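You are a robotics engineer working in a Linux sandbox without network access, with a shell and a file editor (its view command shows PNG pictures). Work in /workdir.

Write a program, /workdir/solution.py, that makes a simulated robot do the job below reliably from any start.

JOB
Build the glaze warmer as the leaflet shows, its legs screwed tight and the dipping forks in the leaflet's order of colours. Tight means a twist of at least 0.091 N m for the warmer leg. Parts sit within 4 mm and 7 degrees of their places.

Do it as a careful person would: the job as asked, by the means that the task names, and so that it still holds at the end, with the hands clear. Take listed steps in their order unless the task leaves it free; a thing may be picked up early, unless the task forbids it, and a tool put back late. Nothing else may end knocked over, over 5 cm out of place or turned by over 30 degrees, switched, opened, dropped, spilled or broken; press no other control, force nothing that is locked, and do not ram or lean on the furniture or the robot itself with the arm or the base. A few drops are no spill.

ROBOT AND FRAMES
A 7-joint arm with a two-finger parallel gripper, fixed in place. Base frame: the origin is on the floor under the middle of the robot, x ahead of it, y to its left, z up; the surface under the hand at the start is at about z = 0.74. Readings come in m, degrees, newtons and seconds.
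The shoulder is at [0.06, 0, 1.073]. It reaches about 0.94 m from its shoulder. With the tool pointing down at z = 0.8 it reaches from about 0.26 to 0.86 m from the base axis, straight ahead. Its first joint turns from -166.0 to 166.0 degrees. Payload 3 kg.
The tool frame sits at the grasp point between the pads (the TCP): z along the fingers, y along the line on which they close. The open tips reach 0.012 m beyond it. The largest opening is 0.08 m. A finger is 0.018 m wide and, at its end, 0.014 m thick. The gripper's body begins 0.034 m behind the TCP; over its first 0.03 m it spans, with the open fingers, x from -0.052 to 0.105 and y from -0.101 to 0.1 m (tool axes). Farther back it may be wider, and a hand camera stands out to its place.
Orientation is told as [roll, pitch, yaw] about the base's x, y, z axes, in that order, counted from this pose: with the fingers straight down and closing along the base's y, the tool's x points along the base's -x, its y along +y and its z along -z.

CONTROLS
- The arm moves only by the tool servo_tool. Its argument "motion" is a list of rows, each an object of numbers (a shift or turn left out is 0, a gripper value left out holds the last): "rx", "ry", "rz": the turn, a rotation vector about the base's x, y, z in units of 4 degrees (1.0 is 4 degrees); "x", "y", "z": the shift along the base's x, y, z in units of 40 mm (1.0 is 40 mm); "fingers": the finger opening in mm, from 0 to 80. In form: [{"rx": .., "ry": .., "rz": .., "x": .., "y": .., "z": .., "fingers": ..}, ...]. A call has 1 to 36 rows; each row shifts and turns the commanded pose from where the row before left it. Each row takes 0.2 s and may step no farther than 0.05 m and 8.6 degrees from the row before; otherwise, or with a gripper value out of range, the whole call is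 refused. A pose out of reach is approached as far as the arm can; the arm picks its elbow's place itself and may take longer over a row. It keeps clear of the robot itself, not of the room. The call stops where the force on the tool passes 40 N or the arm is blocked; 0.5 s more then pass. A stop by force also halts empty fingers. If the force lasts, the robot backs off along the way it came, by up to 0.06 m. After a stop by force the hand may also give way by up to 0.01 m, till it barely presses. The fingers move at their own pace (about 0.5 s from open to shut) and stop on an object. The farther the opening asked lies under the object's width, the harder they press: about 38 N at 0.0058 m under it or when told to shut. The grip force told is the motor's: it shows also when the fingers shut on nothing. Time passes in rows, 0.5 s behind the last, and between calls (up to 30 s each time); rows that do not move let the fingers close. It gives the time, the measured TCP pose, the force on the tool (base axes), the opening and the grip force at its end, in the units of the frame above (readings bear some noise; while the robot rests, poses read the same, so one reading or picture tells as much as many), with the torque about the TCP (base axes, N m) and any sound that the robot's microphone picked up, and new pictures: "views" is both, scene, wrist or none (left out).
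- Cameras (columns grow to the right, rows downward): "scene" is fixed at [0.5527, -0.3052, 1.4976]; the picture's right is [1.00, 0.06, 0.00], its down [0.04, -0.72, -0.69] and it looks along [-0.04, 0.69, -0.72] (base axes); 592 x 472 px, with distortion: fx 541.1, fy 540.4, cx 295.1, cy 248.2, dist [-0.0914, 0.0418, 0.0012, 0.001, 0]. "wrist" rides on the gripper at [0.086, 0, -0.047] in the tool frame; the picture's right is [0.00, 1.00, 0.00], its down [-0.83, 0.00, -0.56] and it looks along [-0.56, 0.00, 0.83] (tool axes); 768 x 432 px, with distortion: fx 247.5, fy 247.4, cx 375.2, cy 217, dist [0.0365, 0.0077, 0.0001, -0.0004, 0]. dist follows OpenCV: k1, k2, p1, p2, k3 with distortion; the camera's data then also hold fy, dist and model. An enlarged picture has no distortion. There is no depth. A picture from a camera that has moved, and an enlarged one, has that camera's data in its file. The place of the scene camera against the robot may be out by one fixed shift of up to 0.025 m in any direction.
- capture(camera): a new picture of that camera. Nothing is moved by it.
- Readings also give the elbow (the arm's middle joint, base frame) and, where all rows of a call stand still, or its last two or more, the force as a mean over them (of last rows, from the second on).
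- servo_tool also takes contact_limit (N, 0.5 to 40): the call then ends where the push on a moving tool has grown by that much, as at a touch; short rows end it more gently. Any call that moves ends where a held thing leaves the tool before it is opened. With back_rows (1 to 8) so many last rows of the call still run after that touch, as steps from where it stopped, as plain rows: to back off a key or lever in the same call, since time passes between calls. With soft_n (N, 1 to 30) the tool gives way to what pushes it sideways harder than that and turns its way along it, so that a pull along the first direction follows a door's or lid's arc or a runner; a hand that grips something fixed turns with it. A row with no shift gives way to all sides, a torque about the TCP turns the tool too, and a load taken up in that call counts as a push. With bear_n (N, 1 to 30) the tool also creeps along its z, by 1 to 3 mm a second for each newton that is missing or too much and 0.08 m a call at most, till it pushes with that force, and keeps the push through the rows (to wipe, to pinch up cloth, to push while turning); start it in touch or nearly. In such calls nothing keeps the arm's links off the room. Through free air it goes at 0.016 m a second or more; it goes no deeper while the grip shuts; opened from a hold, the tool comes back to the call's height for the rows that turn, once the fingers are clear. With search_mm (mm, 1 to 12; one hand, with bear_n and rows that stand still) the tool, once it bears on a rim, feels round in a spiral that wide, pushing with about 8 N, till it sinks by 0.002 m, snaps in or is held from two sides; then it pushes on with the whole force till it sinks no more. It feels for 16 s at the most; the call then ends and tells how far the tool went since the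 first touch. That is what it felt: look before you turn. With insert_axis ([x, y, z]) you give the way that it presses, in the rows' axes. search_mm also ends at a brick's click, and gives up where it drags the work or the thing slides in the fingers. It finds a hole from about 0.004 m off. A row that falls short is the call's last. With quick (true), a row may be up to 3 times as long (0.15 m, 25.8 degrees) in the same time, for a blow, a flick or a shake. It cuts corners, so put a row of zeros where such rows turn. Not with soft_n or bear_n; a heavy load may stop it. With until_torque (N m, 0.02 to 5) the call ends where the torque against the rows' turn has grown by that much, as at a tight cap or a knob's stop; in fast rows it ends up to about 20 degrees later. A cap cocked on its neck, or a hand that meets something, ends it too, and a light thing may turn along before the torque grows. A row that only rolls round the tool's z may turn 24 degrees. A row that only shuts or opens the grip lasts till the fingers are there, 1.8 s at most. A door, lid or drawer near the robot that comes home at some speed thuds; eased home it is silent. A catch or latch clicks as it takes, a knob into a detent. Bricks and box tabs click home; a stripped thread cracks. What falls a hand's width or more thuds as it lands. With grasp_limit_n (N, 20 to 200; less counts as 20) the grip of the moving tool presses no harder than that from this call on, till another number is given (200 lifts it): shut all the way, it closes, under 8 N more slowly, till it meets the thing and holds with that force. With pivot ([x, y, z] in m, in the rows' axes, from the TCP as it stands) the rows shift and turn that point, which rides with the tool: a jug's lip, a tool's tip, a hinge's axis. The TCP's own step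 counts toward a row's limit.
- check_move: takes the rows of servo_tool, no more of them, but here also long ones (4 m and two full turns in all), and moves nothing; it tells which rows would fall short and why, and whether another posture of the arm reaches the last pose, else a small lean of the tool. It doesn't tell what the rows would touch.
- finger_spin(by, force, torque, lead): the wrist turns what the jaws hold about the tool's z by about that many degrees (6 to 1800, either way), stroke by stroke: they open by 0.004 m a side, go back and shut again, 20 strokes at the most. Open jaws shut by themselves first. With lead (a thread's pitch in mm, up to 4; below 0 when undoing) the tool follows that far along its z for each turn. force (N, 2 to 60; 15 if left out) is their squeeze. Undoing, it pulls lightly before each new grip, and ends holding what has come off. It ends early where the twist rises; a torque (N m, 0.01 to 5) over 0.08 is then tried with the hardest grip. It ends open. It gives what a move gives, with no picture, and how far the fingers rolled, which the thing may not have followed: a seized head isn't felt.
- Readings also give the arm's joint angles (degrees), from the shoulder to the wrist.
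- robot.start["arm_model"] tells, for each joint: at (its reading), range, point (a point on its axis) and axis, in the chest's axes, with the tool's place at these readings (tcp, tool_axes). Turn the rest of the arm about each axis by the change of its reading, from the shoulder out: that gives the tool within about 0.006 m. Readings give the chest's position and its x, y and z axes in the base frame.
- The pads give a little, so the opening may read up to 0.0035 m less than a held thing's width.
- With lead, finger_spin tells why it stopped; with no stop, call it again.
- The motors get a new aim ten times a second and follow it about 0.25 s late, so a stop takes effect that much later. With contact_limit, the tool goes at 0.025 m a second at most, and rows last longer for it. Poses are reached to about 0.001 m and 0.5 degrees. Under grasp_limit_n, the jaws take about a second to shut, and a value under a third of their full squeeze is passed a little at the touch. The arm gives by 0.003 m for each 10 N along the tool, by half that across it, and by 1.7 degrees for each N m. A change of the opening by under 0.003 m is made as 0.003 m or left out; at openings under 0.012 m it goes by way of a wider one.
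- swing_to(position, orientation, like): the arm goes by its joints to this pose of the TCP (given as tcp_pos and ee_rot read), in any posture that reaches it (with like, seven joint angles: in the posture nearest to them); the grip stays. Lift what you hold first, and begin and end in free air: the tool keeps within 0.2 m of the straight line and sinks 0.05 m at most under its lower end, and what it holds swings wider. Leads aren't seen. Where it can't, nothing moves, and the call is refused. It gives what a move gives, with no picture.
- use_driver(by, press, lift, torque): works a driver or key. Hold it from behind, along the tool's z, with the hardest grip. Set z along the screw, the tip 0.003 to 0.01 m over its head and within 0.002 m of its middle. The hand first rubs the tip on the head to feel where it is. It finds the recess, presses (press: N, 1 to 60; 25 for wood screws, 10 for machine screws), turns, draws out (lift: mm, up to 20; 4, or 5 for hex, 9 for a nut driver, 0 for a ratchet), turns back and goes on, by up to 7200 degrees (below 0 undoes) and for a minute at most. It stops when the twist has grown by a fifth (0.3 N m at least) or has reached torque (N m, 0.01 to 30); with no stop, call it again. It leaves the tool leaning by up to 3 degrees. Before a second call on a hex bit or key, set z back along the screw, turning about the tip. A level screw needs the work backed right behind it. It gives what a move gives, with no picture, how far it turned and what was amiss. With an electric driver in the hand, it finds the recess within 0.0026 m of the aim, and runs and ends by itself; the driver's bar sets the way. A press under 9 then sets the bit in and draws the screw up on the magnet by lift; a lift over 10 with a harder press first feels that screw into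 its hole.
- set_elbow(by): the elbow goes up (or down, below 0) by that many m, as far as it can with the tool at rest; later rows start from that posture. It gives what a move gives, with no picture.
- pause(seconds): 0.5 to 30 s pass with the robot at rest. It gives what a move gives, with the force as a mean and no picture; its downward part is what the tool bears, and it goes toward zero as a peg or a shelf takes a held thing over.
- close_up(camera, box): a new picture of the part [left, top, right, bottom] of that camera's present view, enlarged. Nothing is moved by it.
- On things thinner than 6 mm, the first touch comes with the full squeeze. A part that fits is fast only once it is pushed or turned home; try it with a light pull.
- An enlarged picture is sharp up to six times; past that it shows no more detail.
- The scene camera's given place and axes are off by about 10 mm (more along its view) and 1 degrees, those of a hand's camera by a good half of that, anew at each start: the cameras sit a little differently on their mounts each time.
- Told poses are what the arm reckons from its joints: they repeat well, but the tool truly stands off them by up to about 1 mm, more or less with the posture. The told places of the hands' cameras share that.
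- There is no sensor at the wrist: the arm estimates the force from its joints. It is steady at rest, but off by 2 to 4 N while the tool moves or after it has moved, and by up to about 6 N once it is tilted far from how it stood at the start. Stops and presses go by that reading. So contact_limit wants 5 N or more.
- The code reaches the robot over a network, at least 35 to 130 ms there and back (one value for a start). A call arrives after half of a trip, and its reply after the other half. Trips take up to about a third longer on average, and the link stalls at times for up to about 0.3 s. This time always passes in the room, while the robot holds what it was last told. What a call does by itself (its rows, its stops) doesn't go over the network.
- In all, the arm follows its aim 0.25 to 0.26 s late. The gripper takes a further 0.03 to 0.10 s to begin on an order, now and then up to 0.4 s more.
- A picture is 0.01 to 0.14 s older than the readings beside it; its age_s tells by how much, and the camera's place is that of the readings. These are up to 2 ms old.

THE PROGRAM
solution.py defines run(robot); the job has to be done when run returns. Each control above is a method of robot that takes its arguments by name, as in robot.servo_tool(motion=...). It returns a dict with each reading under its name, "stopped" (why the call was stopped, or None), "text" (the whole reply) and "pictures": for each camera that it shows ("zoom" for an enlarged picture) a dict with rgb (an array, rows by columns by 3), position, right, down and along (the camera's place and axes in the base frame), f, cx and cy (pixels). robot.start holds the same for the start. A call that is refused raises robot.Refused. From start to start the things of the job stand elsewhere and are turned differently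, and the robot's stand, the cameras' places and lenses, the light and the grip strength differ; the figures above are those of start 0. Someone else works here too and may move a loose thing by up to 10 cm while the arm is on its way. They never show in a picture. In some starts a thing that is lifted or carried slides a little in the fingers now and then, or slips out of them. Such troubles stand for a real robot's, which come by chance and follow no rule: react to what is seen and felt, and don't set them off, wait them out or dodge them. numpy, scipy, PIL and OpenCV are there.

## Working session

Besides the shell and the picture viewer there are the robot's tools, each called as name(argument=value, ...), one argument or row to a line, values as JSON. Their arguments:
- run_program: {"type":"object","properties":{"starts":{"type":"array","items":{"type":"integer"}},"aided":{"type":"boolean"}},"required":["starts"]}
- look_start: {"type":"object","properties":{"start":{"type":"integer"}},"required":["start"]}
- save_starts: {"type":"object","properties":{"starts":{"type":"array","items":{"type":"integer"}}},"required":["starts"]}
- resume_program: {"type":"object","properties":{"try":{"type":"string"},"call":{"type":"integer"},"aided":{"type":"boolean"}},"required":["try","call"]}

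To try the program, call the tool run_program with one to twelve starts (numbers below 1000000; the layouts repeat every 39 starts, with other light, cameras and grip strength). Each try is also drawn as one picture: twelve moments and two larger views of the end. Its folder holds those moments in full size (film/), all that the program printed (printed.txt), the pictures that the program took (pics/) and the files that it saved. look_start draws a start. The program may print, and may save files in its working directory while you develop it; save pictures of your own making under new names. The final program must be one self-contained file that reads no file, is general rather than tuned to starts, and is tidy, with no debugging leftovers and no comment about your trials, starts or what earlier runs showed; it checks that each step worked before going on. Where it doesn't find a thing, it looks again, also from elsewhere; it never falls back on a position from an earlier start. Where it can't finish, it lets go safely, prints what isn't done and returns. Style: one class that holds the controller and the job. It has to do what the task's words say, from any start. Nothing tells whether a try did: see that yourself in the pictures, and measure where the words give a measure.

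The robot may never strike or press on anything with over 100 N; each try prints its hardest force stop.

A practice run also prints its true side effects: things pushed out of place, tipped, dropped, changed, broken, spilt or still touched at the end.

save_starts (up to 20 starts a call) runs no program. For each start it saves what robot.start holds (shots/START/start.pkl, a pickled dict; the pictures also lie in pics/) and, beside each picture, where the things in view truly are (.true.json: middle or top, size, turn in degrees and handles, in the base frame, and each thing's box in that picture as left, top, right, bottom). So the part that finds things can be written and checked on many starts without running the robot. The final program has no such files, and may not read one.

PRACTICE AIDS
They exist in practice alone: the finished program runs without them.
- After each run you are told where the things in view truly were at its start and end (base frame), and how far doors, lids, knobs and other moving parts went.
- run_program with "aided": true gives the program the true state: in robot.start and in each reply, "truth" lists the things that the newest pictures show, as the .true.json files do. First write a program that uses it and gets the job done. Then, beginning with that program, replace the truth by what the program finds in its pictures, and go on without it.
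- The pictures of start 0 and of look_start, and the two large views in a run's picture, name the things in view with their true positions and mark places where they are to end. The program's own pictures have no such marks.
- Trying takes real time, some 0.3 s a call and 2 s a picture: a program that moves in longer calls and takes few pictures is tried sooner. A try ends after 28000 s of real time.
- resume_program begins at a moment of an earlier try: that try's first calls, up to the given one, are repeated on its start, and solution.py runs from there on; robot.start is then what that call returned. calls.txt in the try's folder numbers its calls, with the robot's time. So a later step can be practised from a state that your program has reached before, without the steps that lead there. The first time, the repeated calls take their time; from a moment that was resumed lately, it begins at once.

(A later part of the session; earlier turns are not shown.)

```bash
cd /workdir; ls; ls dev runs; cat dev/p1_head.py
```

```text
dev
pics
runs
shots
solution.py
start0
dev:
corr0.npy
lib0.py
m1.py
m2.py
m3.py
m4.py
m5.py
m_scene_0.png
m_scene_12.png
m_scene_24.png
m_scene_36.png
m_wrist_0.png
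m_wrist_15.png
m_wrist_30.png
mont.py
off1.py
p1_head.py
p2_see.py
sheet.py
t.png
t2.png
truth.py
vis0.py

runs:
002_start1
004_start0
005_start0
006_start0
007_start0
008_start0
008_start1
008_start24
008_start3
008_start7
008_start9
"""Builds the glaze warmer as its leaflet shows, guided by the hand camera."""
from itertools import product
from types import SimpleNamespace

import cv2
import numpy as np
from scipy.optimize import least_squares
from scipy.spatial.transform import Rotation

MM = 0.001
UP = np.array([0.0, 0.0, 1.0])
FINGERS_DOWN = np.diag([-1.0, 1.0, -1.0])
SHOULDER = np.array([0.06, 0.0, 1.073])
WRIST_BACK, WRIST_ASIDE, ARM_LENGTH = 0.207, 0.088, 0.7194
CAMERA_PLACE = np.array([0.086, 0.0, -0.047])
CAMERA_VIEW = np.array([-0.56, 0.0, 0.8285])
PAD_MIDDLE, PAD_HALF = 0.003, 0.009
WORKTOP = 0.74
BOARD, SLAB = 0.010, 0.016

# The hand without its fingers, as boxes in the tool frame (x0, x1, y0, y1, z0, z1 in mm).
HAND = MM * np.array([(-25, 25, -103, 103, -52, -34), (-31, 31, -103, 103, -110, -52),
                      (-54, -28, -25, 25, -90, -44), (66, 108, -17, 17, -88, -46),
                      (28, 80, -8, 8, -106, -72), (-55, 55, -55, 55, -300, -110)])

# Colours as ranges of log(red / green) and log(blue / green), the base's slate being neutral.
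COLOURS = {"grey": (-0.08, 0.16, -0.22, 0.06), "brass": (0.03, 0.80, -4.0, -0.70),
           "copper": (0.46, 1.6, -2.0, -0.42), "red": (0.50, 3.0, -0.45, 0.06),
           "pink": (0.25, 0.95, 0.08, 0.45), "blue": (-3.0, -0.22, 0.25, 3.0),
           "green": (-3.0, -0.30, -2.0, -0.10), "yellow": (0.0, 0.34, -4.0, -0.85)}
FORK_COLOURS = ("blue", "green", "yellow", "pink")

LEG_HOLES = [(x, y) for x in (-43, 43) for y in (-43, 43)]
CUP_HOLES = [(145, -34), (145, 34)]
FORK_HOLES = [(78, y) for y in (-42, -14, 14, 42)]
RECESS, HOLDER_FLOOR, PLATE_TOP = 8, 10, 65
THREAD_PITCH, TIGHT = 1.0, 0.091

# The leaflet's sheet, and where the pot stands in its plan (mm from the foot edge's middle).
SHEET_WIDTH, SHEET_HEIGHT, SHEET_LEAN = 430, 315, np.radians(32)
PLAN_POT = (80, 44)


def shape(tubes=(), boxes=(), bores=(), rings=(), lines=(), rods=(), **traits):
    """A kind of thing, from measures in mm.

    Its body is tubes (r0, r1, z0, z1) and boxes less bores (x, y, r). Its visible edges are
    rings (x, y, z, r), lines (start, end) and the flanks of rods (start, end, r).
    """
    kind = SimpleNamespace(tubes=MM * np.reshape(tubes, (-1, 4)), boxes=MM * np.reshape(boxes, (-1, 6)),
                           bores=MM * np.reshape(bores, (-1, 3)), **traits)
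    points, tangents, radii, cloud = ([np.zeros((0, 3))] for _ in range(4))
    for x, y, z, r in rings:
        spokes = circle(int(np.clip(2.5 * r, 16, 64)))
        points.append([x, y, z] + r * spokes)
        tangents.append(np.cross(UP, spokes))
        radii.append(0 * spokes)
    flanks = [(a, b, side * r) for a, b, r in rods for side in (-1, 1)]
    for a, b, r in [(a, b, 0) for a, b in lines] + flanks:
        along = np.subtract(b, a, dtype=float)
        count = int(np.clip(np.linalg.norm(along) / 3, 4, 30))
        points.append(a + np.outer((np.arange(count) + 0.5) / count, along))
        tangents.append(np.tile(unit(along), (count, 1)))
        radii.append(np.full((count, 3), r))
    for r0, r1, z0, z1 in tubes:
        for r, z in [(r1, z) for z in steps(z0, z1, 8)] + [(r, z1) for r in steps(r0, r1, 8)]:
            cloud.append(r * circle(max(6, int(1.3 * r))) + z * UP)
    for x0, x1, y0, y1, _, z1 in boxes:
        cloud.append(np.array(list(product(steps(x0, x1, 7), steps(y0, y1, 7), [z1]))))
    kind.points, kind.tangents, kind.radii = MM * np.vstack(points), np.vstack(tangents), MM * np.vstack(radii)
    kind.cloud = MM * np.vstack(cloud)
    for x, y, r in kind.bores:
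        kind.cloud = kind.cloud[np.hypot(*(kind.cloud[:, :2] - [x, y]).T) > r]
    return kind


def unit(v):
    return v / (np.linalg.norm(v, axis=-1, keepdims=True) + 1e-12)


def steps(a, b, most):
    return np.linspace(a, b, int(np.ceil(abs(b - a) / most)) + 1)


def circle(count):
    angle = np.arange(count) * 2 * np.pi / count
    return np.column_stack([np.cos(angle), np.sin(angle), 0 * angle])


def border(x0, x1, y0, y1):
    corners = [(x0, y0, 0), (x1, y0, 0), (x1, y1, 0), (x0, y1, 0)]
    return [(corners[i - 1], corners[i]) for i in range(4)]


def upright(z0, z1, r):
    return (0, 0, z0), (0, 0, z1), r


def fork(colour):
    return shape(tubes=[(0, 7, 54, 108), (0, 4.5, 44, 54), (0, 2, 0, 44)],
                 rings=[(0, 0, 108, 5.1), (0, 0, 54, 7)], rods=[upright(56, 103, 7)],
                 patches=[(colour, z, 0, 4) for z in (68, 86, 104)], rims=[(105, 7)], stands=7,
                 width=14, tips=87, entry=54, round=True)


# For the parts: patches (colour, z, r0, r1) and rims (z, r) show them from afar, and they stand
# that high over the board; width lies between the pads, whose tips reach down to tips; entry is
# how far over its seat a part first meets what takes it.
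KINDS = {
    "base": shape(boxes=[(-75, 185, -70, 70, -16, 0)], lines=border(-75, 185, -70, 70),
                  rings=[(0, 0, 0, 22.9)] + [(x, y, 0, 3.3) for x, y in LEG_HOLES]
                  + [(x, y, 0, 24.2) for x, y in CUP_HOLES], round=False),
    "leg": shape(tubes=[(0, 8, 6, 66), (0, 3, 0, 77)], rings=[(0, 0, 66, 8), (0, 0, 6, 8)],
                 rods=[upright(8, 27, 8), upright(46, 65, 8), upright(68, 74, 3)],
                 patches=[("brass", z, 0, 6) for z in (22, 44, 66)], rims=[(66, 8)], stands=10,
                 width=16, tips=50, entry=6, round=True),
    "holder": shape(tubes=[(19.7, 22.5, 0, 18), (0, 22.5, 0, HOLDER_FLOOR)],
                    rings=[(0, 0, 18, 22.5), (0, 0, 18, 19.7), (0, 0, 1, 22.5)], rods=[upright(2, 17, 22.5)],
                    patches=[("brass", 18, 0, 21)], rims=[(18, 22.5)], stands=0,
                    width=45, tips=RECESS + 1, entry=RECESS, round=True),
    "tealight": shape(tubes=[(0, 18.9, 0, 16)], rings=[(0, 0, 16, 18.9), (0, 0, 0.5, 18.9)],
                      rods=[upright(1, 15, 18.9)], patches=[("white", 16, 0, 16)], rims=[(16, 18.9)],
                      stands=0, width=38, tips=7, entry=18 - HOLDER_FLOOR, round=True),
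    "screen": shape(tubes=[(24.1, 27, 0, 32)], rings=[(0, 0, 32, 27), (0, 0, 32, 24.1), (0, 0, 0, 27)],
                    rods=[upright(1, 31, 27)], patches=[("copper", 32, 24.3, 26.7)],
                    rims=[(32, 27), (32, 24.1)], stands=0, width=54, tips=15,
                    entry=16 + HOLDER_FLOOR - RECESS, round=True),
    "plate": shape(boxes=[(-56, 94, -56, 56, -5, 0)], bores=[(0, 0, 30.9)], lines=border(-56, 94, -56, 56),
                   rings=[(0, 0, 0, 30.9)] + [(x, y, 0, 3.85) for x, y in LEG_HOLES]
                   + [(x, y, 0, 5.2) for x, y in FORK_HOLES],
                   patches=[("grey", 0, 34, 50), ("warm", 0, 0, 24)], rims=[(0, 30.9)], stands=19,
                   width=25, tips=-11.5, entry=11, round=False),
    "cup": shape(tubes=[(24, 27, 10, 34), (0, 23.5, 0, 10)], rings=[(0, 0, 34, 27), (0, 0, 34, 24)],
                 rods=[upright(16, 33, 27)], patches=[("white", 34, 24.3, 26.7), ("grey", 34, 0, 21)],
                 rims=[(34, 27), (34, 24)], stands=0, width=54, tips=21, entry=RECESS, round=True),
    "pot": shape(tubes=[(34.7, 37.5, 12, 50), (0, 30, 0, 12)], boxes=[(-88, -38, -7, 7, 29, 43)],
                 rings=[(0, 0, 49.7, 37.5), (0, 0, 49.7, 34.7)],
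                 rods=[upright(13, 48, 37.5), ((-84, 0, 36), (-42, 0, 36), 7.8)],
                 patches=[("red", 50, 35, 37.3), ("grey", 50, 0, 31)], rims=[(50, 37.5), (50, 34.7)],
                 stands=0, width=75, tips=28, entry=12, round=False),
    "lid": shape(tubes=[(0, 37, 6, 9), (0, 20, 9, 12), (0, 7.5, 9, 31), (0, 33, 0, 6)],
                 rings=[(0, 0, 8.7, 37.1), (0, 0, 31, 6)], rods=[upright(15, 29, 7.5)],
                 patches=[("red", 9, 0, 34)], rims=[(9, 37)], stands=0,
                 width=15, tips=15, entry=6, round=True),
    **{colour + " fork": fork(colour) for colour in FORK_COLOURS},
    "leg rack": shape(boxes=[(-92, 92, -20, 20, 0, 16)]),
    "fork rack": shape(boxes=[(-92, 92, -21, 21, 0, 61)]),
    "plate rest": shape(boxes=[(-45, 80, -45, 45, 0, 14)]),
    "leaflet": shape(boxes=[(-SHEET_WIDTH / 2, SHEET_WIDTH / 2, 0, SHEET_HEIGHT, -3, 0)]),
}


def wrap(degrees):
    return (degrees + 180) % 360 - 180


def frame(position, axes=np.eye(3)):
    pose = np.eye(4)
    pose[:3, :3], pose[:3, 3] = axes, position
    return pose


def turn(yaw, pitch=0.0, roll=0.0):
    return Rotation.from_euler("xyz", [roll, pitch, yaw], degrees=True).as_matrix()


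def tool_axes(yaw, pitch=0.0, roll=0.0):
    return turn(yaw, pitch, roll) @ FINGERS_DOWN


def twist(values):
    return frame(values[:3], Rotation.from_rotvec(values[3:]).as_matrix())


def carry(pose, points):
    return points @ pose[:3, :3].T + pose[:3, 3]


def local(pose, points):
    return (points - pose[:3, 3]) @ pose[:3, :3]


def shifted(pose, offset):
    return frame(pose[:3, 3] + offset, pose[:3, :3])


def yaw_of(pose):
    return np.degrees(np.arctan2(pose[1, 0], pose[0, 0]))


def lean_of(pose):
    return np.degrees(np.arccos(np.clip(pose[2, 2], -1, 1)))


def heading(degrees):
    return turn(degrees)[:, 0]


def bearing(position):
    return np.degrees(np.arctan2(position[1] - SHOULDER[1], position[0] - SHOULDER[0]))


def apart(a, b):
    return np.linalg.norm((a - b)[..., :2], axis=-1)


def box_distance(boxes, points):
    """Each point's distance from the nearest of the boxes; below 0 inside."""
    gap = np.maximum(boxes[:, 0::2] - points[..., None, :], points[..., None, :] - boxes[:, 1::2])
    return (np.linalg.norm(np.maximum(gap, 0), axis=-1) + np.minimum(gap.max(-1), 0)).min(-1)


def corners(boxes):
    return np.array([c for box in boxes for c in product(box[0:2], box[2:4], box[4:6])])


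def finger_boxes(opening):
    gap = opening / 2 / MM
    one = [(-10, 10, gap, gap + 14.5, -6, 12), (-11, 11, gap + 9, gap + 21, -16, -6),
           (-12, 12, gap + 14, gap + 27, -34, -16)]
    return MM * np.array(one + [(x0, x1, -y1, -y0, z0, z1) for x0, x1, y0, y1, z0, z1 in one])


def inside(kind, points, skin):
    """Which points, in the thing's frame, lie deeper in its body than skin."""
    radius, height = np.hypot(points[..., 0], points[..., 1]), points[..., 2]
    hit = np.zeros(height.shape, bool)
    for r0, r1, z0, z1 in kind.tubes:
        hit |= (radius > r0 + skin * (r0 > 0)) & (radius < r1 - skin) & (height > z0 + skin) & (height < z1 - skin)
    for box in kind.boxes:
        hit |= np.all((points > box[0::2] + skin) & (points < box[1::2] - skin), axis=-1)
    for x, y, r in kind.bores:
        hit &= np.hypot(points[..., 0] - x, points[..., 1] - y) > r + skin
    return hit


def outline(kind, pose, eye):
    """Points and tangents of the thing's edges as seen from eye, in the base frame."""
    sight = local(pose, eye) - kind.points
    sight -= kind.tangents * np.sum(sight * kind.tangents, axis=1, keepdims=True)
    sine = np.minimum(np.abs(kind.radii) / (np.linalg.norm(sight, axis=1, keepdims=True) + 1e-9), 1)
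    flank = kind.radii * np.sqrt(1 - sine ** 2) * np.cross(kind.tangents, unit(sight))
    points = kind.points + flank + np.abs(kind.radii) * sine * unit(sight)
    return carry(pose, points), kind.tangents @ pose[:3, :3].T


def project(view, points):
    q = local(view.pose, points)
    depth = np.maximum(q[..., 2], 1e-3)
    x, y = np.clip(q[..., 0] / depth, -3, 3), np.clip(q[..., 1] / depth, -3, 3)
    k1, k2, p1, p2, _ = view.dist
    r = x * x + y * y
    gain = 1 + k1 * r + k2 * r * r
    bent = [x * gain + 2 * p1 * x * y + p2 * (r + 2 * x * x), y * gain + p1 * (r + 2 * y * y) + 2 * p2 * x * y]
    return np.stack(bent, -1) * view.focal + view.centre


def on_level(view, pixels, level):
    """Where the sight lines through these pixels meet the height level."""
    lens = np.array([[view.focal[0], 0, view.centre[0]], [0, view.focal[1], view.centre[1]], [0, 0, 1]])
    flat = cv2.undistortPoints(np.array(pixels, float).reshape(-1, 1, 2), lens, view.dist).reshape(-1, 2)
    rays = np.column_stack([flat, np.ones(len(flat))]) @ view.pose[:3, :3].T
    return view.pose[:3, 3] + rays * ((level - view.pose[2, 3]) / np.minimum(rays[:, 2], -1e-3))[:, None]


def in_picture(view, pixels, margin=2):
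    return np.all((pixels > margin) & (pixels < np.array(view.rgb.shape[1::-1]) - 1 - margin), axis=-1)


def sample(image, pixels, method=cv2.INTER_LINEAR):
    pixels = np.clip(pixels, -9, 9999).astype(np.float32)
    return cv2.remap(image, pixels[..., 0], pixels[..., 1], method, borderMode=cv2.BORDER_REPLICATE)


def edge_field(image, floor):
    """Each pixel's edge direction as a doubled angle, of length 1 for an edge well over floor."""
    gx, gy = (cv2.Sobel(image, cv2.CV_32F, *order, scale=1 / 8) for order in ((1, 0), (0, 1)))
    xx, yy, xy = (gx * gx).sum(-1), (gy * gy).sum(-1), (gx * gy).sum(-1)
    return np.dstack([xx - yy, 2 * xy]) / (xx + yy + floor ** 2)[..., None]


def normals(view, points, tangents):
    pixels = project(view, points)
    along = unit(project(view, points + 1e-4 * tangents) - pixels)
    return pixels, np.stack([along[..., 1], -along[..., 0]], -1)


def nearest_edges(view, points, tangents, window):
    """For each model point: the edge pixel within window (m) across it, its normal, and if there is one."""
    pixels, across = normals(view, points, tangents)
    span = max(2.0, window * view.focal[0] / np.median(local(view.pose, points)[:, 2]))
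    offsets = np.arange(-np.ceil(span) - 1.5, np.ceil(span) + 1.6, 0.5)
    profile = sample(view.tone, pixels[:, None] + across[:, None] * offsets[:, None], cv2.INTER_CUBIC)
    slope = np.linalg.norm(profile[:, 2:] - profile[:, :-2], axis=2)
    before, at, after, offsets = slope[:, :-2], slope[:, 1:-1], slope[:, 2:], offsets[2:-2]
    merit = np.where((at >= before) & (at >= after), at * np.exp(-(offsets / span) ** 2), 0)
    best = np.arange(len(points)), merit.argmax(1)
    bend = np.minimum(before[best] - 2 * at[best] + after[best], -1e-6)
    offset = offsets[best[1]] + 0.25 * np.clip((before[best] - after[best]) / bend, -1, 1)
    found = (merit[best] > 0) & (at[best] > view.faint) & in_picture(view, pixels, span)
    return pixels + across * offset[:, None], across, found


def disc_kernel(r0, r1, cell):
    size = int(r1 / cell) + 2
    radius = cell * np.hypot(*np.mgrid[-size:size + 1, -size:size + 1])
    kernel = np.clip((r1 - radius) / cell + 0.5, 0, 1) * np.clip((radius - r0) / cell + 0.5 + (r0 == 0), 0, 1)
    return (kernel / kernel.sum()).astype(np.float32)


def peaks(score, count, spacing):
    """The (row, column) of the highest separate peaks."""
    score, found = score.copy(), []
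    for _ in range(count):
        row, column = np.unravel_index(score.argmax(), score.shape)
        found.append((row, column))
        cv2.circle(score, (int(column), int(row)), int(spacing), -1e3, -1)
    return found


def floor_grid(low, high, cell):
    x, y = np.meshgrid(np.arange(low[0], high[0], cell), np.arange(low[1], high[1], cell))
    return np.dstack([x, y, 0 * x])


def blobs(mask, least):
    """Centre and area of each patch of the mask, the largest first."""
    _, _, stats, centres = cv2.connectedComponentsWithStats(mask.astype(np.uint8))
    found = [(centre, area) for centre, area in zip(centres[1:], stats[1:, cv2.CC_STAT_AREA]) if area >= least]
    return sorted(found, key=lambda blob: -blob[1])
```

```bash
cd /workdir; cat dev/p2_see.py; cat dev/off1.py; cat dev/lib0.py; cat dev/truth.py
```

```text
class GlazeWarmer:
    """The robot's controller and the job."""

    def __init__(self, robot):
        self.robot = robot
        self.mount = np.eye(4)
        self.slate = np.full(3, 110.0)
        self.things = []
        self.held = None
        self.base = self.thing("base", frame([0, 0, WORKTOP + BOARD + SLAB]))
        self.fork_order = None
        self.note(robot.start)
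        self.wide = self.view(robot.start["pictures"]["wrist"])

    @staticmethod
    def thing(name, pose):
        return SimpleNamespace(name=name, kind=KINDS[name], pose=pose, seat=None)

    @property
    def board(self):
        return self.base.pose[2, 3] - SLAB

    def named(self, name):
        return [thing for thing in self.things if thing.name == name]

    # ---- Pictures ----

    def view(self, picture, on_hand=True):
        left, _, right = np.linalg.svd(np.column_stack([picture[axis] for axis in ("right", "down", "along")]))
        told = frame(picture["position"], left @ right)
        rough = 16 * np.sqrt(picture["rgb"].astype(np.float32))
        tone = cv2.GaussianBlur(rough, (0, 0), 1.0)
        grain = np.median(np.linalg.norm(tone[:, 1:] - tone[:, :-1], axis=2))
        return SimpleNamespace(rgb=picture["rgb"], tone=tone, faint=max(2.5, 3 * grain), told=told,
                               pose=told @ self.mount if on_hand else told, field=None,
                               focal=np.array([picture["f"], picture.get("fy", picture["f"])]),
                               centre=np.array([picture["cx"], picture["cy"]]),
                               dist=np.array(picture.get("dist", np.zeros(5)), float),
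                               tool=self.tool, opening=self.opening)

    def capture(self):
        return self.view(self.robot.capture(camera="wrist")["pictures"]["wrist"])

    def enlarge(self, low, high):
        """A close-up of the hand camera that holds the pixels from low to high."""
        size = np.array(self.wide.rgb.shape[1::-1], float)
        low, high = np.clip(low, 0, size), np.clip(high, 0, size)
        half = size / 2 * np.clip(np.max((high - low) / size), 1 / 5.5, 0.9)
        middle = np.clip((low + high) / 2, half, size - half)
        box = [int(round(v)) for v in (*(middle - half), *(middle + half))]
        return self.view(self.robot.close_up(camera="wrist", box=box)["pictures"]["zoom"])

    def close_up(self, points, margin=0.012):
        """A close-up of these points and of the margin round them."""
        self.wide.pose = self.tool @ np.linalg.inv(self.wide.tool) @ self.wide.told @ self.mount
        pixels = project(self.wide, points)
        pad = margin * self.wide.focal[0] / np.median(local(self.wide.pose, points)[:, 2])
        return self.enlarge(pixels.min(0) - pad, pixels.max(0) + pad)

    def coloured(self, rgb, colour):
        """Which pixels have this colour."""
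        balanced = rgb * (self.slate[1] / self.slate) + 8
        red, blue = np.log(balanced[..., 0] / balanced[..., 1]), np.log(balanced[..., 2] / balanced[..., 1])
        if colour == "warm":
            return red - blue > 0.25
        r0, r1, b0, b1 = COLOURS["grey" if colour == "white" else colour]
        lit = balanced.max(-1) > (1.35 if colour == "white" else 0.3) * self.slate[1]
        return lit & (red > r0) & (red < r1) & (blue > b0) & (blue < b1)

    # ---- Fitting a thing's edges to pictures ----

    def visible(self, view, thing, pose):
        """Which of the thing's edge points the view shows, the fingers and other things considered."""
        eye = view.pose[:3, 3]
        points, _ = outline(thing.kind, pose, eye)
        seen = in_picture(view, project(view, points), 4) & (local(view.pose, points)[:, 2] > 0.02)
        sight = unit(eye - points[seen])[:, None]
        rays = points[seen, None] + sight * np.arange(1.0 * MM, 0.13, 1.5 * MM)[:, None]
        hidden = inside(thing.kind, local(pose, rays), 0.4 * MM).any(1)
        for other in self.things:
            if other is not thing and other.name != "plate rest" and apart(other.pose[:3, 3], pose[:3, 3]) < 0.25:
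                skin = -1.0 * MM if len(other.kind.tubes) else 1.5 * MM
                hidden |= inside(other.kind, local(other.pose, rays), skin).any(1)
        near_hand = points[seen, None] + sight * (np.linalg.norm(eye - points[seen], axis=1)[:, None]
                                                  - np.arange(0.06, 0.125, 2 * MM)).clip(0)[..., None]
        hidden |= box_distance(finger_boxes(view.opening), local(view.tool, near_hand)).min(1) < 0.7 * MM
        seen[seen] = ~hidden
        return seen

    def best_of(self, views, thing, poses, blur):
        """Of the poses, the one whose outline lies best on the views' edges, blurred by blur (m)."""
        poses, middle = np.array(poses), poses[len(poses) // 2]
        total = np.zeros(len(poses))
        for view in views:
            seen = self.visible(view, thing, middle) | (not thing.kind.round and thing is not self.held)
            if seen.sum() < 8:
                continue
            if view.field is None:
                view.field = edge_field(view.tone, 1.5 * view.faint)
            field = cv2.GaussianBlur(view.field, (0, 0), max(
                0.5, blur * view.focal[0] / max(0.05, local(view.pose, middle[:3, 3])[2])))
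            points, tangents = outline(thing.kind, middle, view.pose[:3, 3])
            points, tangents = local(middle, points[seen][::2]), tangents[seen][::2] @ middle[:3, :3]
            axes = poses[:, :3, :3].transpose(0, 2, 1)
            pixels, across = normals(view, points @ axes + poses[:, None, :3, 3], tangents @ axes)
            edge = sample(field, pixels) * in_picture(view, pixels)[..., None]
            x, y = across[..., 0], across[..., 1]
            total += np.sum(edge[..., 0] * (x * x - y * y) + edge[..., 1] * 2 * x * y, axis=1)
        return poses[total.argmax()]

    def refine(self, views, thing, pose, spread, pivot=None, windows=(1.5, 1.0, 0.7, 0.5)):
        """Draws the pose onto the views' edges, and tells which share of its outline lies on one.

        spread gives the likely shifts (mm) and turns (degrees) in the frame pivot.
        """
        pivot = frame(pose[:3, 3]) if pivot is None else pivot
        spread = np.r_[MM * np.array(spread[:3]), np.radians(spread[3:])]
        sights = [(view, self.visible(view, thing, pose)) for view in views]
        sights = [(view, seen) for view, seen in sights if seen.sum() >= 8]
        if not sights:
            return pose, 0.0
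        start, change = np.linalg.inv(pivot) @ pose, np.zeros(6)
        for window in (*windows, windows[-1]):
            pose = pivot @ twist(change) @ start
            slopes, misses, hits = [], [], []
            for view, seen in sights:
                points, tangents = (a[seen] for a in outline(thing.kind, pose, view.pose[:3, 3]))
                edges, across, found = nearest_edges(view, points, tangents, window * MM)
                pixels, arm = project(view, points), points - pivot[:3, 3]
                blur = np.maximum(0.6, 0.2 * MM * view.focal[0] / local(view.pose, points)[:, 2])
                motions = [*pivot[:3, :3].T, *(np.cross(axis, arm) for axis in pivot[:3, :3].T)]
                slope = np.column_stack([np.sum((project(view, points + 1e-5 * motion) - pixels) * across, 1)
                                         for motion in motions]) / 1e-5
                miss = np.sum((edges - pixels) * across, 1) / blur
                slopes.append((slope / blur[:, None] * spread)[found])
                misses.append(miss[found])
                hits.append(found & (np.abs(miss) < 2))
            slope, miss, step = np.vstack(slopes), np.concatenate(misses), np.zeros(6)
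            for _ in range(5):
                weight = min(1.0, 40 / max(len(miss), 1)) / (1 + ((miss - slope @ step) / (2 * window)) ** 2)
                step = np.linalg.solve(slope.T @ (weight[:, None] * slope) + np.eye(6),
                                       slope.T @ (weight * miss) - change / np.maximum(spread, 1e-12))
            change = change + step * spread
        return pivot @ twist(change) @ start, np.concatenate(hits).mean()

    def settle(self, views, thing, pose, within, depths=(0,)):
        """Fits a standing thing within that distance (m) of the pose, nearer or farther by depths (mm)."""
        sight = pose[:3, 3] - views[0].pose[:3, 3]
        cell = max(within / 7, 0.6 * MM)
        span = steps(-within, within, cell)
        pose = self.best_of(views, thing, [shifted(pose, [x, y, 0] + sight / sight[2] * z * MM)
                                           for z in depths for x in span for y in span], 0.6 * cell)
        if not thing.kind.round:
            pose = self.best_of(views, thing, [pose @ frame([0, 0, 0], turn(a)) for a in steps(-6, 6, 0.5)], cell)
        return self.refine(views, thing, pose, (3, 3, 1.5, 0, 0, 0 if thing.kind.round else 3))

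    # ---- Finding things ----

    def spot_base(self, view, low, high, cell):
        """The base's pose from the pattern of its three dark recesses, or None."""
        grid = floor_grid(low, high, cell) + self.base.pose[2, 3] * UP
        pixels = project(view, grid)
        flat = np.log(sample(view.rgb, pixels).astype(np.float32) + 10)
        light, tint = flat.mean(-1), np.abs(flat[..., 0] - flat[..., 2])
        pit, rim = disc_kernel(0, 0.019, cell), disc_kernel(0.027, 0.034, cell)
        around = cv2.filter2D(light, -1, rim)
        uneven = np.sqrt(np.maximum(cv2.filter2D(light ** 2, -1, rim) - around ** 2, 0))
        dark = around - cv2.filter2D(light, -1, pit) - uneven - cv2.filter2D(tint, -1, rim)
        dark *= in_picture(view, pixels)
        spots = [(grid[at], dark[at]) for at in peaks(dark, 12, 0.03 / cell) if dark[at] > 0.05]
        best, most = None, 0.0
        for (a, dark_a), (b, dark_b), (c, dark_c) in product(spots, repeat=3):
            towards = (b + c) / 2 - a
            pose = frame(a, turn(np.degrees(np.arctan2(towards[1], towards[0]))))
            miss = np.abs(local(pose, np.array([b, c]))[:, :2] - MM * np.array(CUP_HOLES)).max()
            if miss < 0.014 and min(dark_a, dark_b, dark_c) > most:
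                best, most = shifted(pose, (towards - 0.145 * unit(towards)) * 2 / 3), min(dark_a, dark_b, dark_c)
        return best

    def calibrate(self, views):
        """Fits the camera's true place on its mount and the base's pose to views from several sides."""
        def arrange(values):
            self.mount = twist(values[:6])
            self.base.pose = shifted(start, values[6:9]) @ frame([0, 0, 0], turn(np.degrees(values[9])))
            for view in views:
                view.pose = view.told @ self.mount

        def misses(values):
            arrange(values)
            points = carry(self.base.pose, self.base.kind.points)
            return np.concatenate([np.sum((project(view, points[index]) - edges) * across, 1)
                                   for view, index, edges, across in marks] + [30 * values[:6]])

        start, values = self.base.pose, np.zeros(10)
        fitted = [self.settle([view], self.base, self.settle([view], self.base, start, 0.025)[0], 0.004,
                              steps(-18, 18, 3))[0] for view in views]
        marks = []
        for view, pose in zip(views, fitted):
            pose, share = self.refine([view], self.base, pose, (5, 5, 8, 1.5, 1.5, 2), windows=(3, 2, 1.2, 0.7))
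            if share > 0.6:
                index = np.flatnonzero(self.visible(view, self.base, pose))
                points, tangents = (a[index] for a in outline(self.base.kind, pose, view.pose[:3, 3]))
                edges, across, found = nearest_edges(view, points, tangents, 0.7 * MM)
                marks.append((view, index[found], edges[found], across[found]))
        if len(marks) < max(4, len(views) - 1):
            return False
        for scale in (10.0, 0.7):
            fit = least_squares(misses, values, loss="soft_l1", f_scale=scale, x_scale=MM)
            values = fit.x
        arrange(values)
        slate = carry(self.base.pose, MM * ([80, 0, 0] + 22 * circle(40)))
        self.slate = np.mean([np.median(sample(view.rgb, project(view, slate)[None])[0], 0)
                              for view, *_ in marks], axis=0)
        return np.median(np.abs(fit.fun)) < 1.0

    def likelihood(self, views, kind, grid, cell):
        """For each place on the grid, how well the views show this kind standing there."""
        total, weights = np.zeros(grid.shape[:2], np.float32), 1e-3
        for view in views:
            ground, colour, edge = grid + (self.board + kind.stands * MM) * UP, 1.0, 0.0
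            for name, z, r0, r1 in kind.patches:
                mask = self.coloured(view.rgb, name).astype(np.float32)
                flat = sample(mask, project(view, ground + z * MM * UP))
                colour = colour * cv2.filter2D(flat, -1, disc_kernel(r0 * MM, r1 * MM, cell)).clip(0)
            for z, r in kind.rims:
                pixels = project(view, ground + z * MM * UP)
                field = edge_field(sample(view.tone, pixels), 3 * view.faint)
                ring = disc_kernel(r * MM - cell / 2, r * MM + cell / 2, cell)
                y, x = np.mgrid[:len(ring), :len(ring)] - len(ring) // 2
                for channel, wave in enumerate((np.cos, np.sin)):
                    kernel = (ring * wave(2 * np.arctan2(y, x))).astype(np.float32)
                    edge = edge + cv2.filter2D(field[..., channel], -1, kernel) / len(kind.rims)
            whole = cv2.filter2D(in_picture(view, pixels).astype(np.float32), -1, ring) > 0.9
            weight = whole * (0.3 / np.linalg.norm(ground - view.pose[:3, 3], axis=-1)) ** 4
            total += weight * colour ** (1 / len(kind.patches)) * edge.clip(0)
            weights = weights + weight
        return (total / weights).astype(np.float32)

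    def detect(self, views, name, count, others=()):
        """Up to count poses at which the views show such a thing standing, the others apart."""
        probe, cell = self.thing(name, np.eye(4)), 1.5 * MM
        eyes = np.array([view.pose[:3, 3] for view in views])
        middles = np.vstack([on_level(view, [np.array(view.rgb.shape[1::-1]) / 2], self.board) for view in views])
        area = np.vstack([eyes, middles])
        grid = floor_grid(area.min(0) - 0.27, area.max(0) + 0.27, cell)
        score, found = self.likelihood(views, probe.kind, grid, cell), []
        for at in peaks(score, count + len(others) + 2, 0.02 / cell):
            if score[at] < max(0.12, 0.3 * score.max()) or any(apart(grid[at], o) < 0.015 for o in others):
                continue
            pose = frame(grid[at] + (self.board + probe.kind.stands * MM) * UP)
            near = sorted((view for view in views if in_picture(view, project(view, pose[:3, 3]), 15)),
                          key=lambda view: apart(view.pose[:3, 3], pose[:3, 3]))[:2]
            if not near:
                continue
            if not probe.kind.round:
                pose = self.best_of(near, probe, [pose @ frame([0, 0, 0], turn(a)) for a in range(0, 360, 2)], MM)
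            fits = [self.settle([view], probe, pose, 0.003) for view in near]
            share = np.mean([share for _, share in fits])
            if share > 0.4:
                found.append((score[at] * share, fits[0][0]))
        return [pose for _, pose in sorted(found, key=lambda entry: -entry[0])[:count]]

    def read_plan(self, view):
        """Reads the forks' order and the leaflet's pose from a close-up of the plan from above."""
        red = cv2.morphologyEx(self.coloured(view.rgb, "red").astype(np.uint8), cv2.MORPH_CLOSE, np.ones((7, 7)))
        depth = cv2.distanceTransform(red, cv2.DIST_L2, 5)
        depth[~in_picture(view, np.dstack(np.indices(depth.shape)[::-1]), min(depth.shape) / 4)] = 0
        radius = depth.max()
        if radius < 10:
            return None
        core = cv2.morphologyEx(red, cv2.MORPH_OPEN, (disc_kernel(0, 0.5 * radius, 1) > 0).astype(np.uint8))
        deepest = np.array(np.unravel_index(depth.argmax(), depth.shape)[::-1])
        pot = min(blobs(core, 1), key=lambda blob: np.linalg.norm(blob[0] - deepest))[0]
        dots = [[centre for centre, area in blobs(self.coloured(view.rgb, colour), 0.02 * radius ** 2)
                 if area < 0.4 * radius ** 2 and 1.5 < np.linalg.norm(centre - pot) / radius < 4][:6]
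                for colour in FORK_COLOURS]
        plan = np.array([(0, 0, 1)] + [(x, y, 1) for x, y in FORK_HOLES], float)
        for chosen in product(*dots):
            middle = np.mean(chosen, axis=0)
            leftward = np.array([middle[1] - pot[1], pot[0] - middle[0]])
            order = np.argsort(np.array(chosen) @ leftward)
            marks = np.vstack([pot, np.array(chosen)[order]])
            mapping = np.linalg.lstsq(plan, marks, rcond=None)[0]
            scales = np.linalg.svd(mapping[:2], compute_uv=False) * 37.5 / radius
            if np.abs(plan @ mapping - marks).max() < 0.08 * radius and 0.7 < scales[1] <= scales[0] < 1.8:
                level = self.board - BOARD + PLAN_POT[1] * MM * np.cos(SHEET_LEAN)
                a, b = on_level(view, [pot, middle], level)
                axes = turn(np.degrees(np.arctan2(b[1] - a[1], b[0] - a[0])), 0, 90 - np.degrees(SHEET_LEAN))
                return [FORK_COLOURS[i] for i in order], frame(a - axes[:, :2] @ PLAN_POT * MM, axes)
        return None
import sys,time,pickle,glob,json
exec(open('/workdir/dev/p1_head.py').read()+open('/workdir/dev/p2_see.py').read()+'''
    def note(self,r):
        self.tool=frame(r['tcp_pos'],tool_axes(*r['ee_rot'][::-1])); self.opening=r['gripper_width']
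''')
from truth import truth
from vis0 import loadpic
np.set_printoptions(suppress=True,precision=2,linewidth=170)
def mk(st): return GlazeWarmer(SimpleNamespace(start=pickle.load(open(f'/workdir/shots/{st%39}/start.pkl','rb'))))
def origin(t):
    a=np.radians(t['yaw']); d={'warmer base':-.055,'top plate':-.019,'glaze pot':.0255}.get(t['name'],0)
    return np.array([t['centre'][0]+d*np.cos(a),t['centre'][1]+d*np.sin(a),t['foot_top_z'][0]])
def lv(g,f):
    v=g.view(loadpic(f)); v.tool=v.told@np.linalg.inv(g.wide.told)@g.wide.tool; return v
NM={'leg':'warmer leg','holder':'candle holder','tealight':'tealight','screen':'wind screen','plate':'top plate','cup':'dip cup','pot':'glaze pot','lid':'glaze pot lid',**{c+' fork':c+' dipping fork' for c in FORK_COLOURS}}
if __name__=='__main__':
  if sys.argv[1]=='base':
    for st in range(39):
        g=mk(st); t=[t for t in truth(st) if t['name']=='warmer base'][0]; s=f'{st}'
        for v in (g.wide,g.view(g.robot.start['pictures']['scene'],False)):
            p=g.spot_base(v,(-.5,-1),(1,1),.004)
            s+=' None' if p is None else f" {apart(p[:3,3],origin(t))*1000:.0f}/{wrap(yaw_of(p)-t['yaw']):.0f}"
        print(s,end=' | ')
  else:
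    for st in (0,1,3,7,9,24):
        g=mk(st); fs=sorted(glob.glob(f'/workdir/runs/008_start{st}/pics/*zoom.png')); V=[lv(g,f) for f in fs[:4]]
        t0=time.time(); g.base.pose=g.spot_base(V[0],(-.5,-1),(1,1),.002); g.things=[g.base]; ok=g.calibrate(V); print(st,ok,g.mount[:3,3]*1000,g.base.pose[:3,3]*1000,g.slate,round(time.time()-t0,1))
        V=[lv(g,f) for f in fs[4:8]]; t0=time.time(); s=''
        for n,tn in NM.items():
            P=g.detect(V[:3],n,{'leg':4,'cup':2}.get(n,1)); T=[t for t in truth(st) if t['name']==tn]
            s+=f' {n}:'
            for p in P:
                t=min(T,key=lambda t:apart(origin(t),p[:3,3])); s+=f"{apart(origin(t),p[:3,3])*1000:.1f},"+(f"({wrap(yaw_of(p)-t['yaw']):.1f})" if not KINDS[n].round else '')
        print(s,round(time.time()-t0,1)); r=g.read_plan(V[3]); print(r and (r[0],r[1][:3,3],yaw_of(r[1])))
import numpy as np, cv2, time
from scipy.spatial.transform import Rotation as Rot
R0=np.diag([-1.,1,-1])
def tool_R(yaw,pitch=0,roll=0):
    return Rot.from_euler('xyz',[roll,pitch,yaw],degrees=True).as_matrix()@R0
class Arm:
    def __init__(s,robot):
        s.robot=robot; s.take(robot.start); s.sync()
    def sync(s):
        s.cp=s.p.copy(); e=s.e.copy()
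        az=np.degrees(np.arctan2(s.p[1],s.p[0]-.06)); g=az-s.r['joint angles'][6]; e[2]=g+((e[2]-g+180)%360-180); s.ce=e
    def take(s,r):
        s.r=r
        if 'tcp_pos' in r:
            s.p=np.array(r['tcp_pos']); s.e=np.array(r['ee_rot']); s.R=tool_R(s.e[2],s.e[1],s.e[0])
        return r
    def move(s,p,yaw=None,pitch=0,roll=0,fingers=None,step=0.04,**kw):
        s.sync(); p=np.array(p,float); e0=s.ce.copy(); e1=e0 if yaw is None else np.array([roll,pitch,yaw],float)
        n=int(max(1,np.ceil(np.linalg.norm(p-s.cp)/step),np.ceil(np.abs(e1-e0).sum()/8)))
        rows=[];Rp=tool_R(e0[2],e0[1],e0[0])
        for i in range(1,n+1):
            e=e0+(e1-e0)*i/n; R=tool_R(e[2],e[1],e[0]); rv=Rot.from_matrix(R@Rp.T).as_rotvec(degrees=True)/4; Rp=R
            d=(p-s.cp)/n/0.04
            row=dict(x=d[0],y=d[1],z=d[2],rx=rv[0],ry=rv[1],rz=rv[2])
            if fingers is not None: row['fingers']=fingers
            rows.append({k:float(v) for k,v in row.items()})
        for i in range(0,n,36):
            r=s.take(s.robot.servo_tool(motion=rows[i:i+36],**kw))
        s.cp=p; s.ce=e1
        if r['stopped']: s.sync()
        print('move',np.round(p,4),e1,'->',np.round((s.p-p)*1000,1),s.e,r['stopped'],r['force'],r['gripper_width'])
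        return r
    def grip(s,w,**kw):
        r=s.take(s.robot.servo_tool(motion=[dict(fingers=w)],**kw)); print('grip',w,r['gripper_width'],r['finger_force'],r['force'],r['stopped']); return r
    def look(s,target,dist,yaw,pitch=0):
        R=tool_R(yaw,pitch); cam=np.array(target)-dist*(R@[-.56,0,.828])
        return s.move(cam-R@[.086,0,-.047],yaw,pitch)
    def zoom(s,k,cy=217):
        w,h=768/k,432/k
        return s.robot.close_up(camera='wrist',box=[int(375-w/2),int(cy-h/2),int(375+w/2),int(cy+h/2)])
import json,numpy as np
def truth(i):
    T={}
    for c in ('scene','wrist'):
        for t in json.load(open(f'/workdir/shots/{i%39}/pics/000_{c}.true.json'))['things']:
            T[(t['name'],tuple(t['centre']))]=t
    return list(T.values())
```

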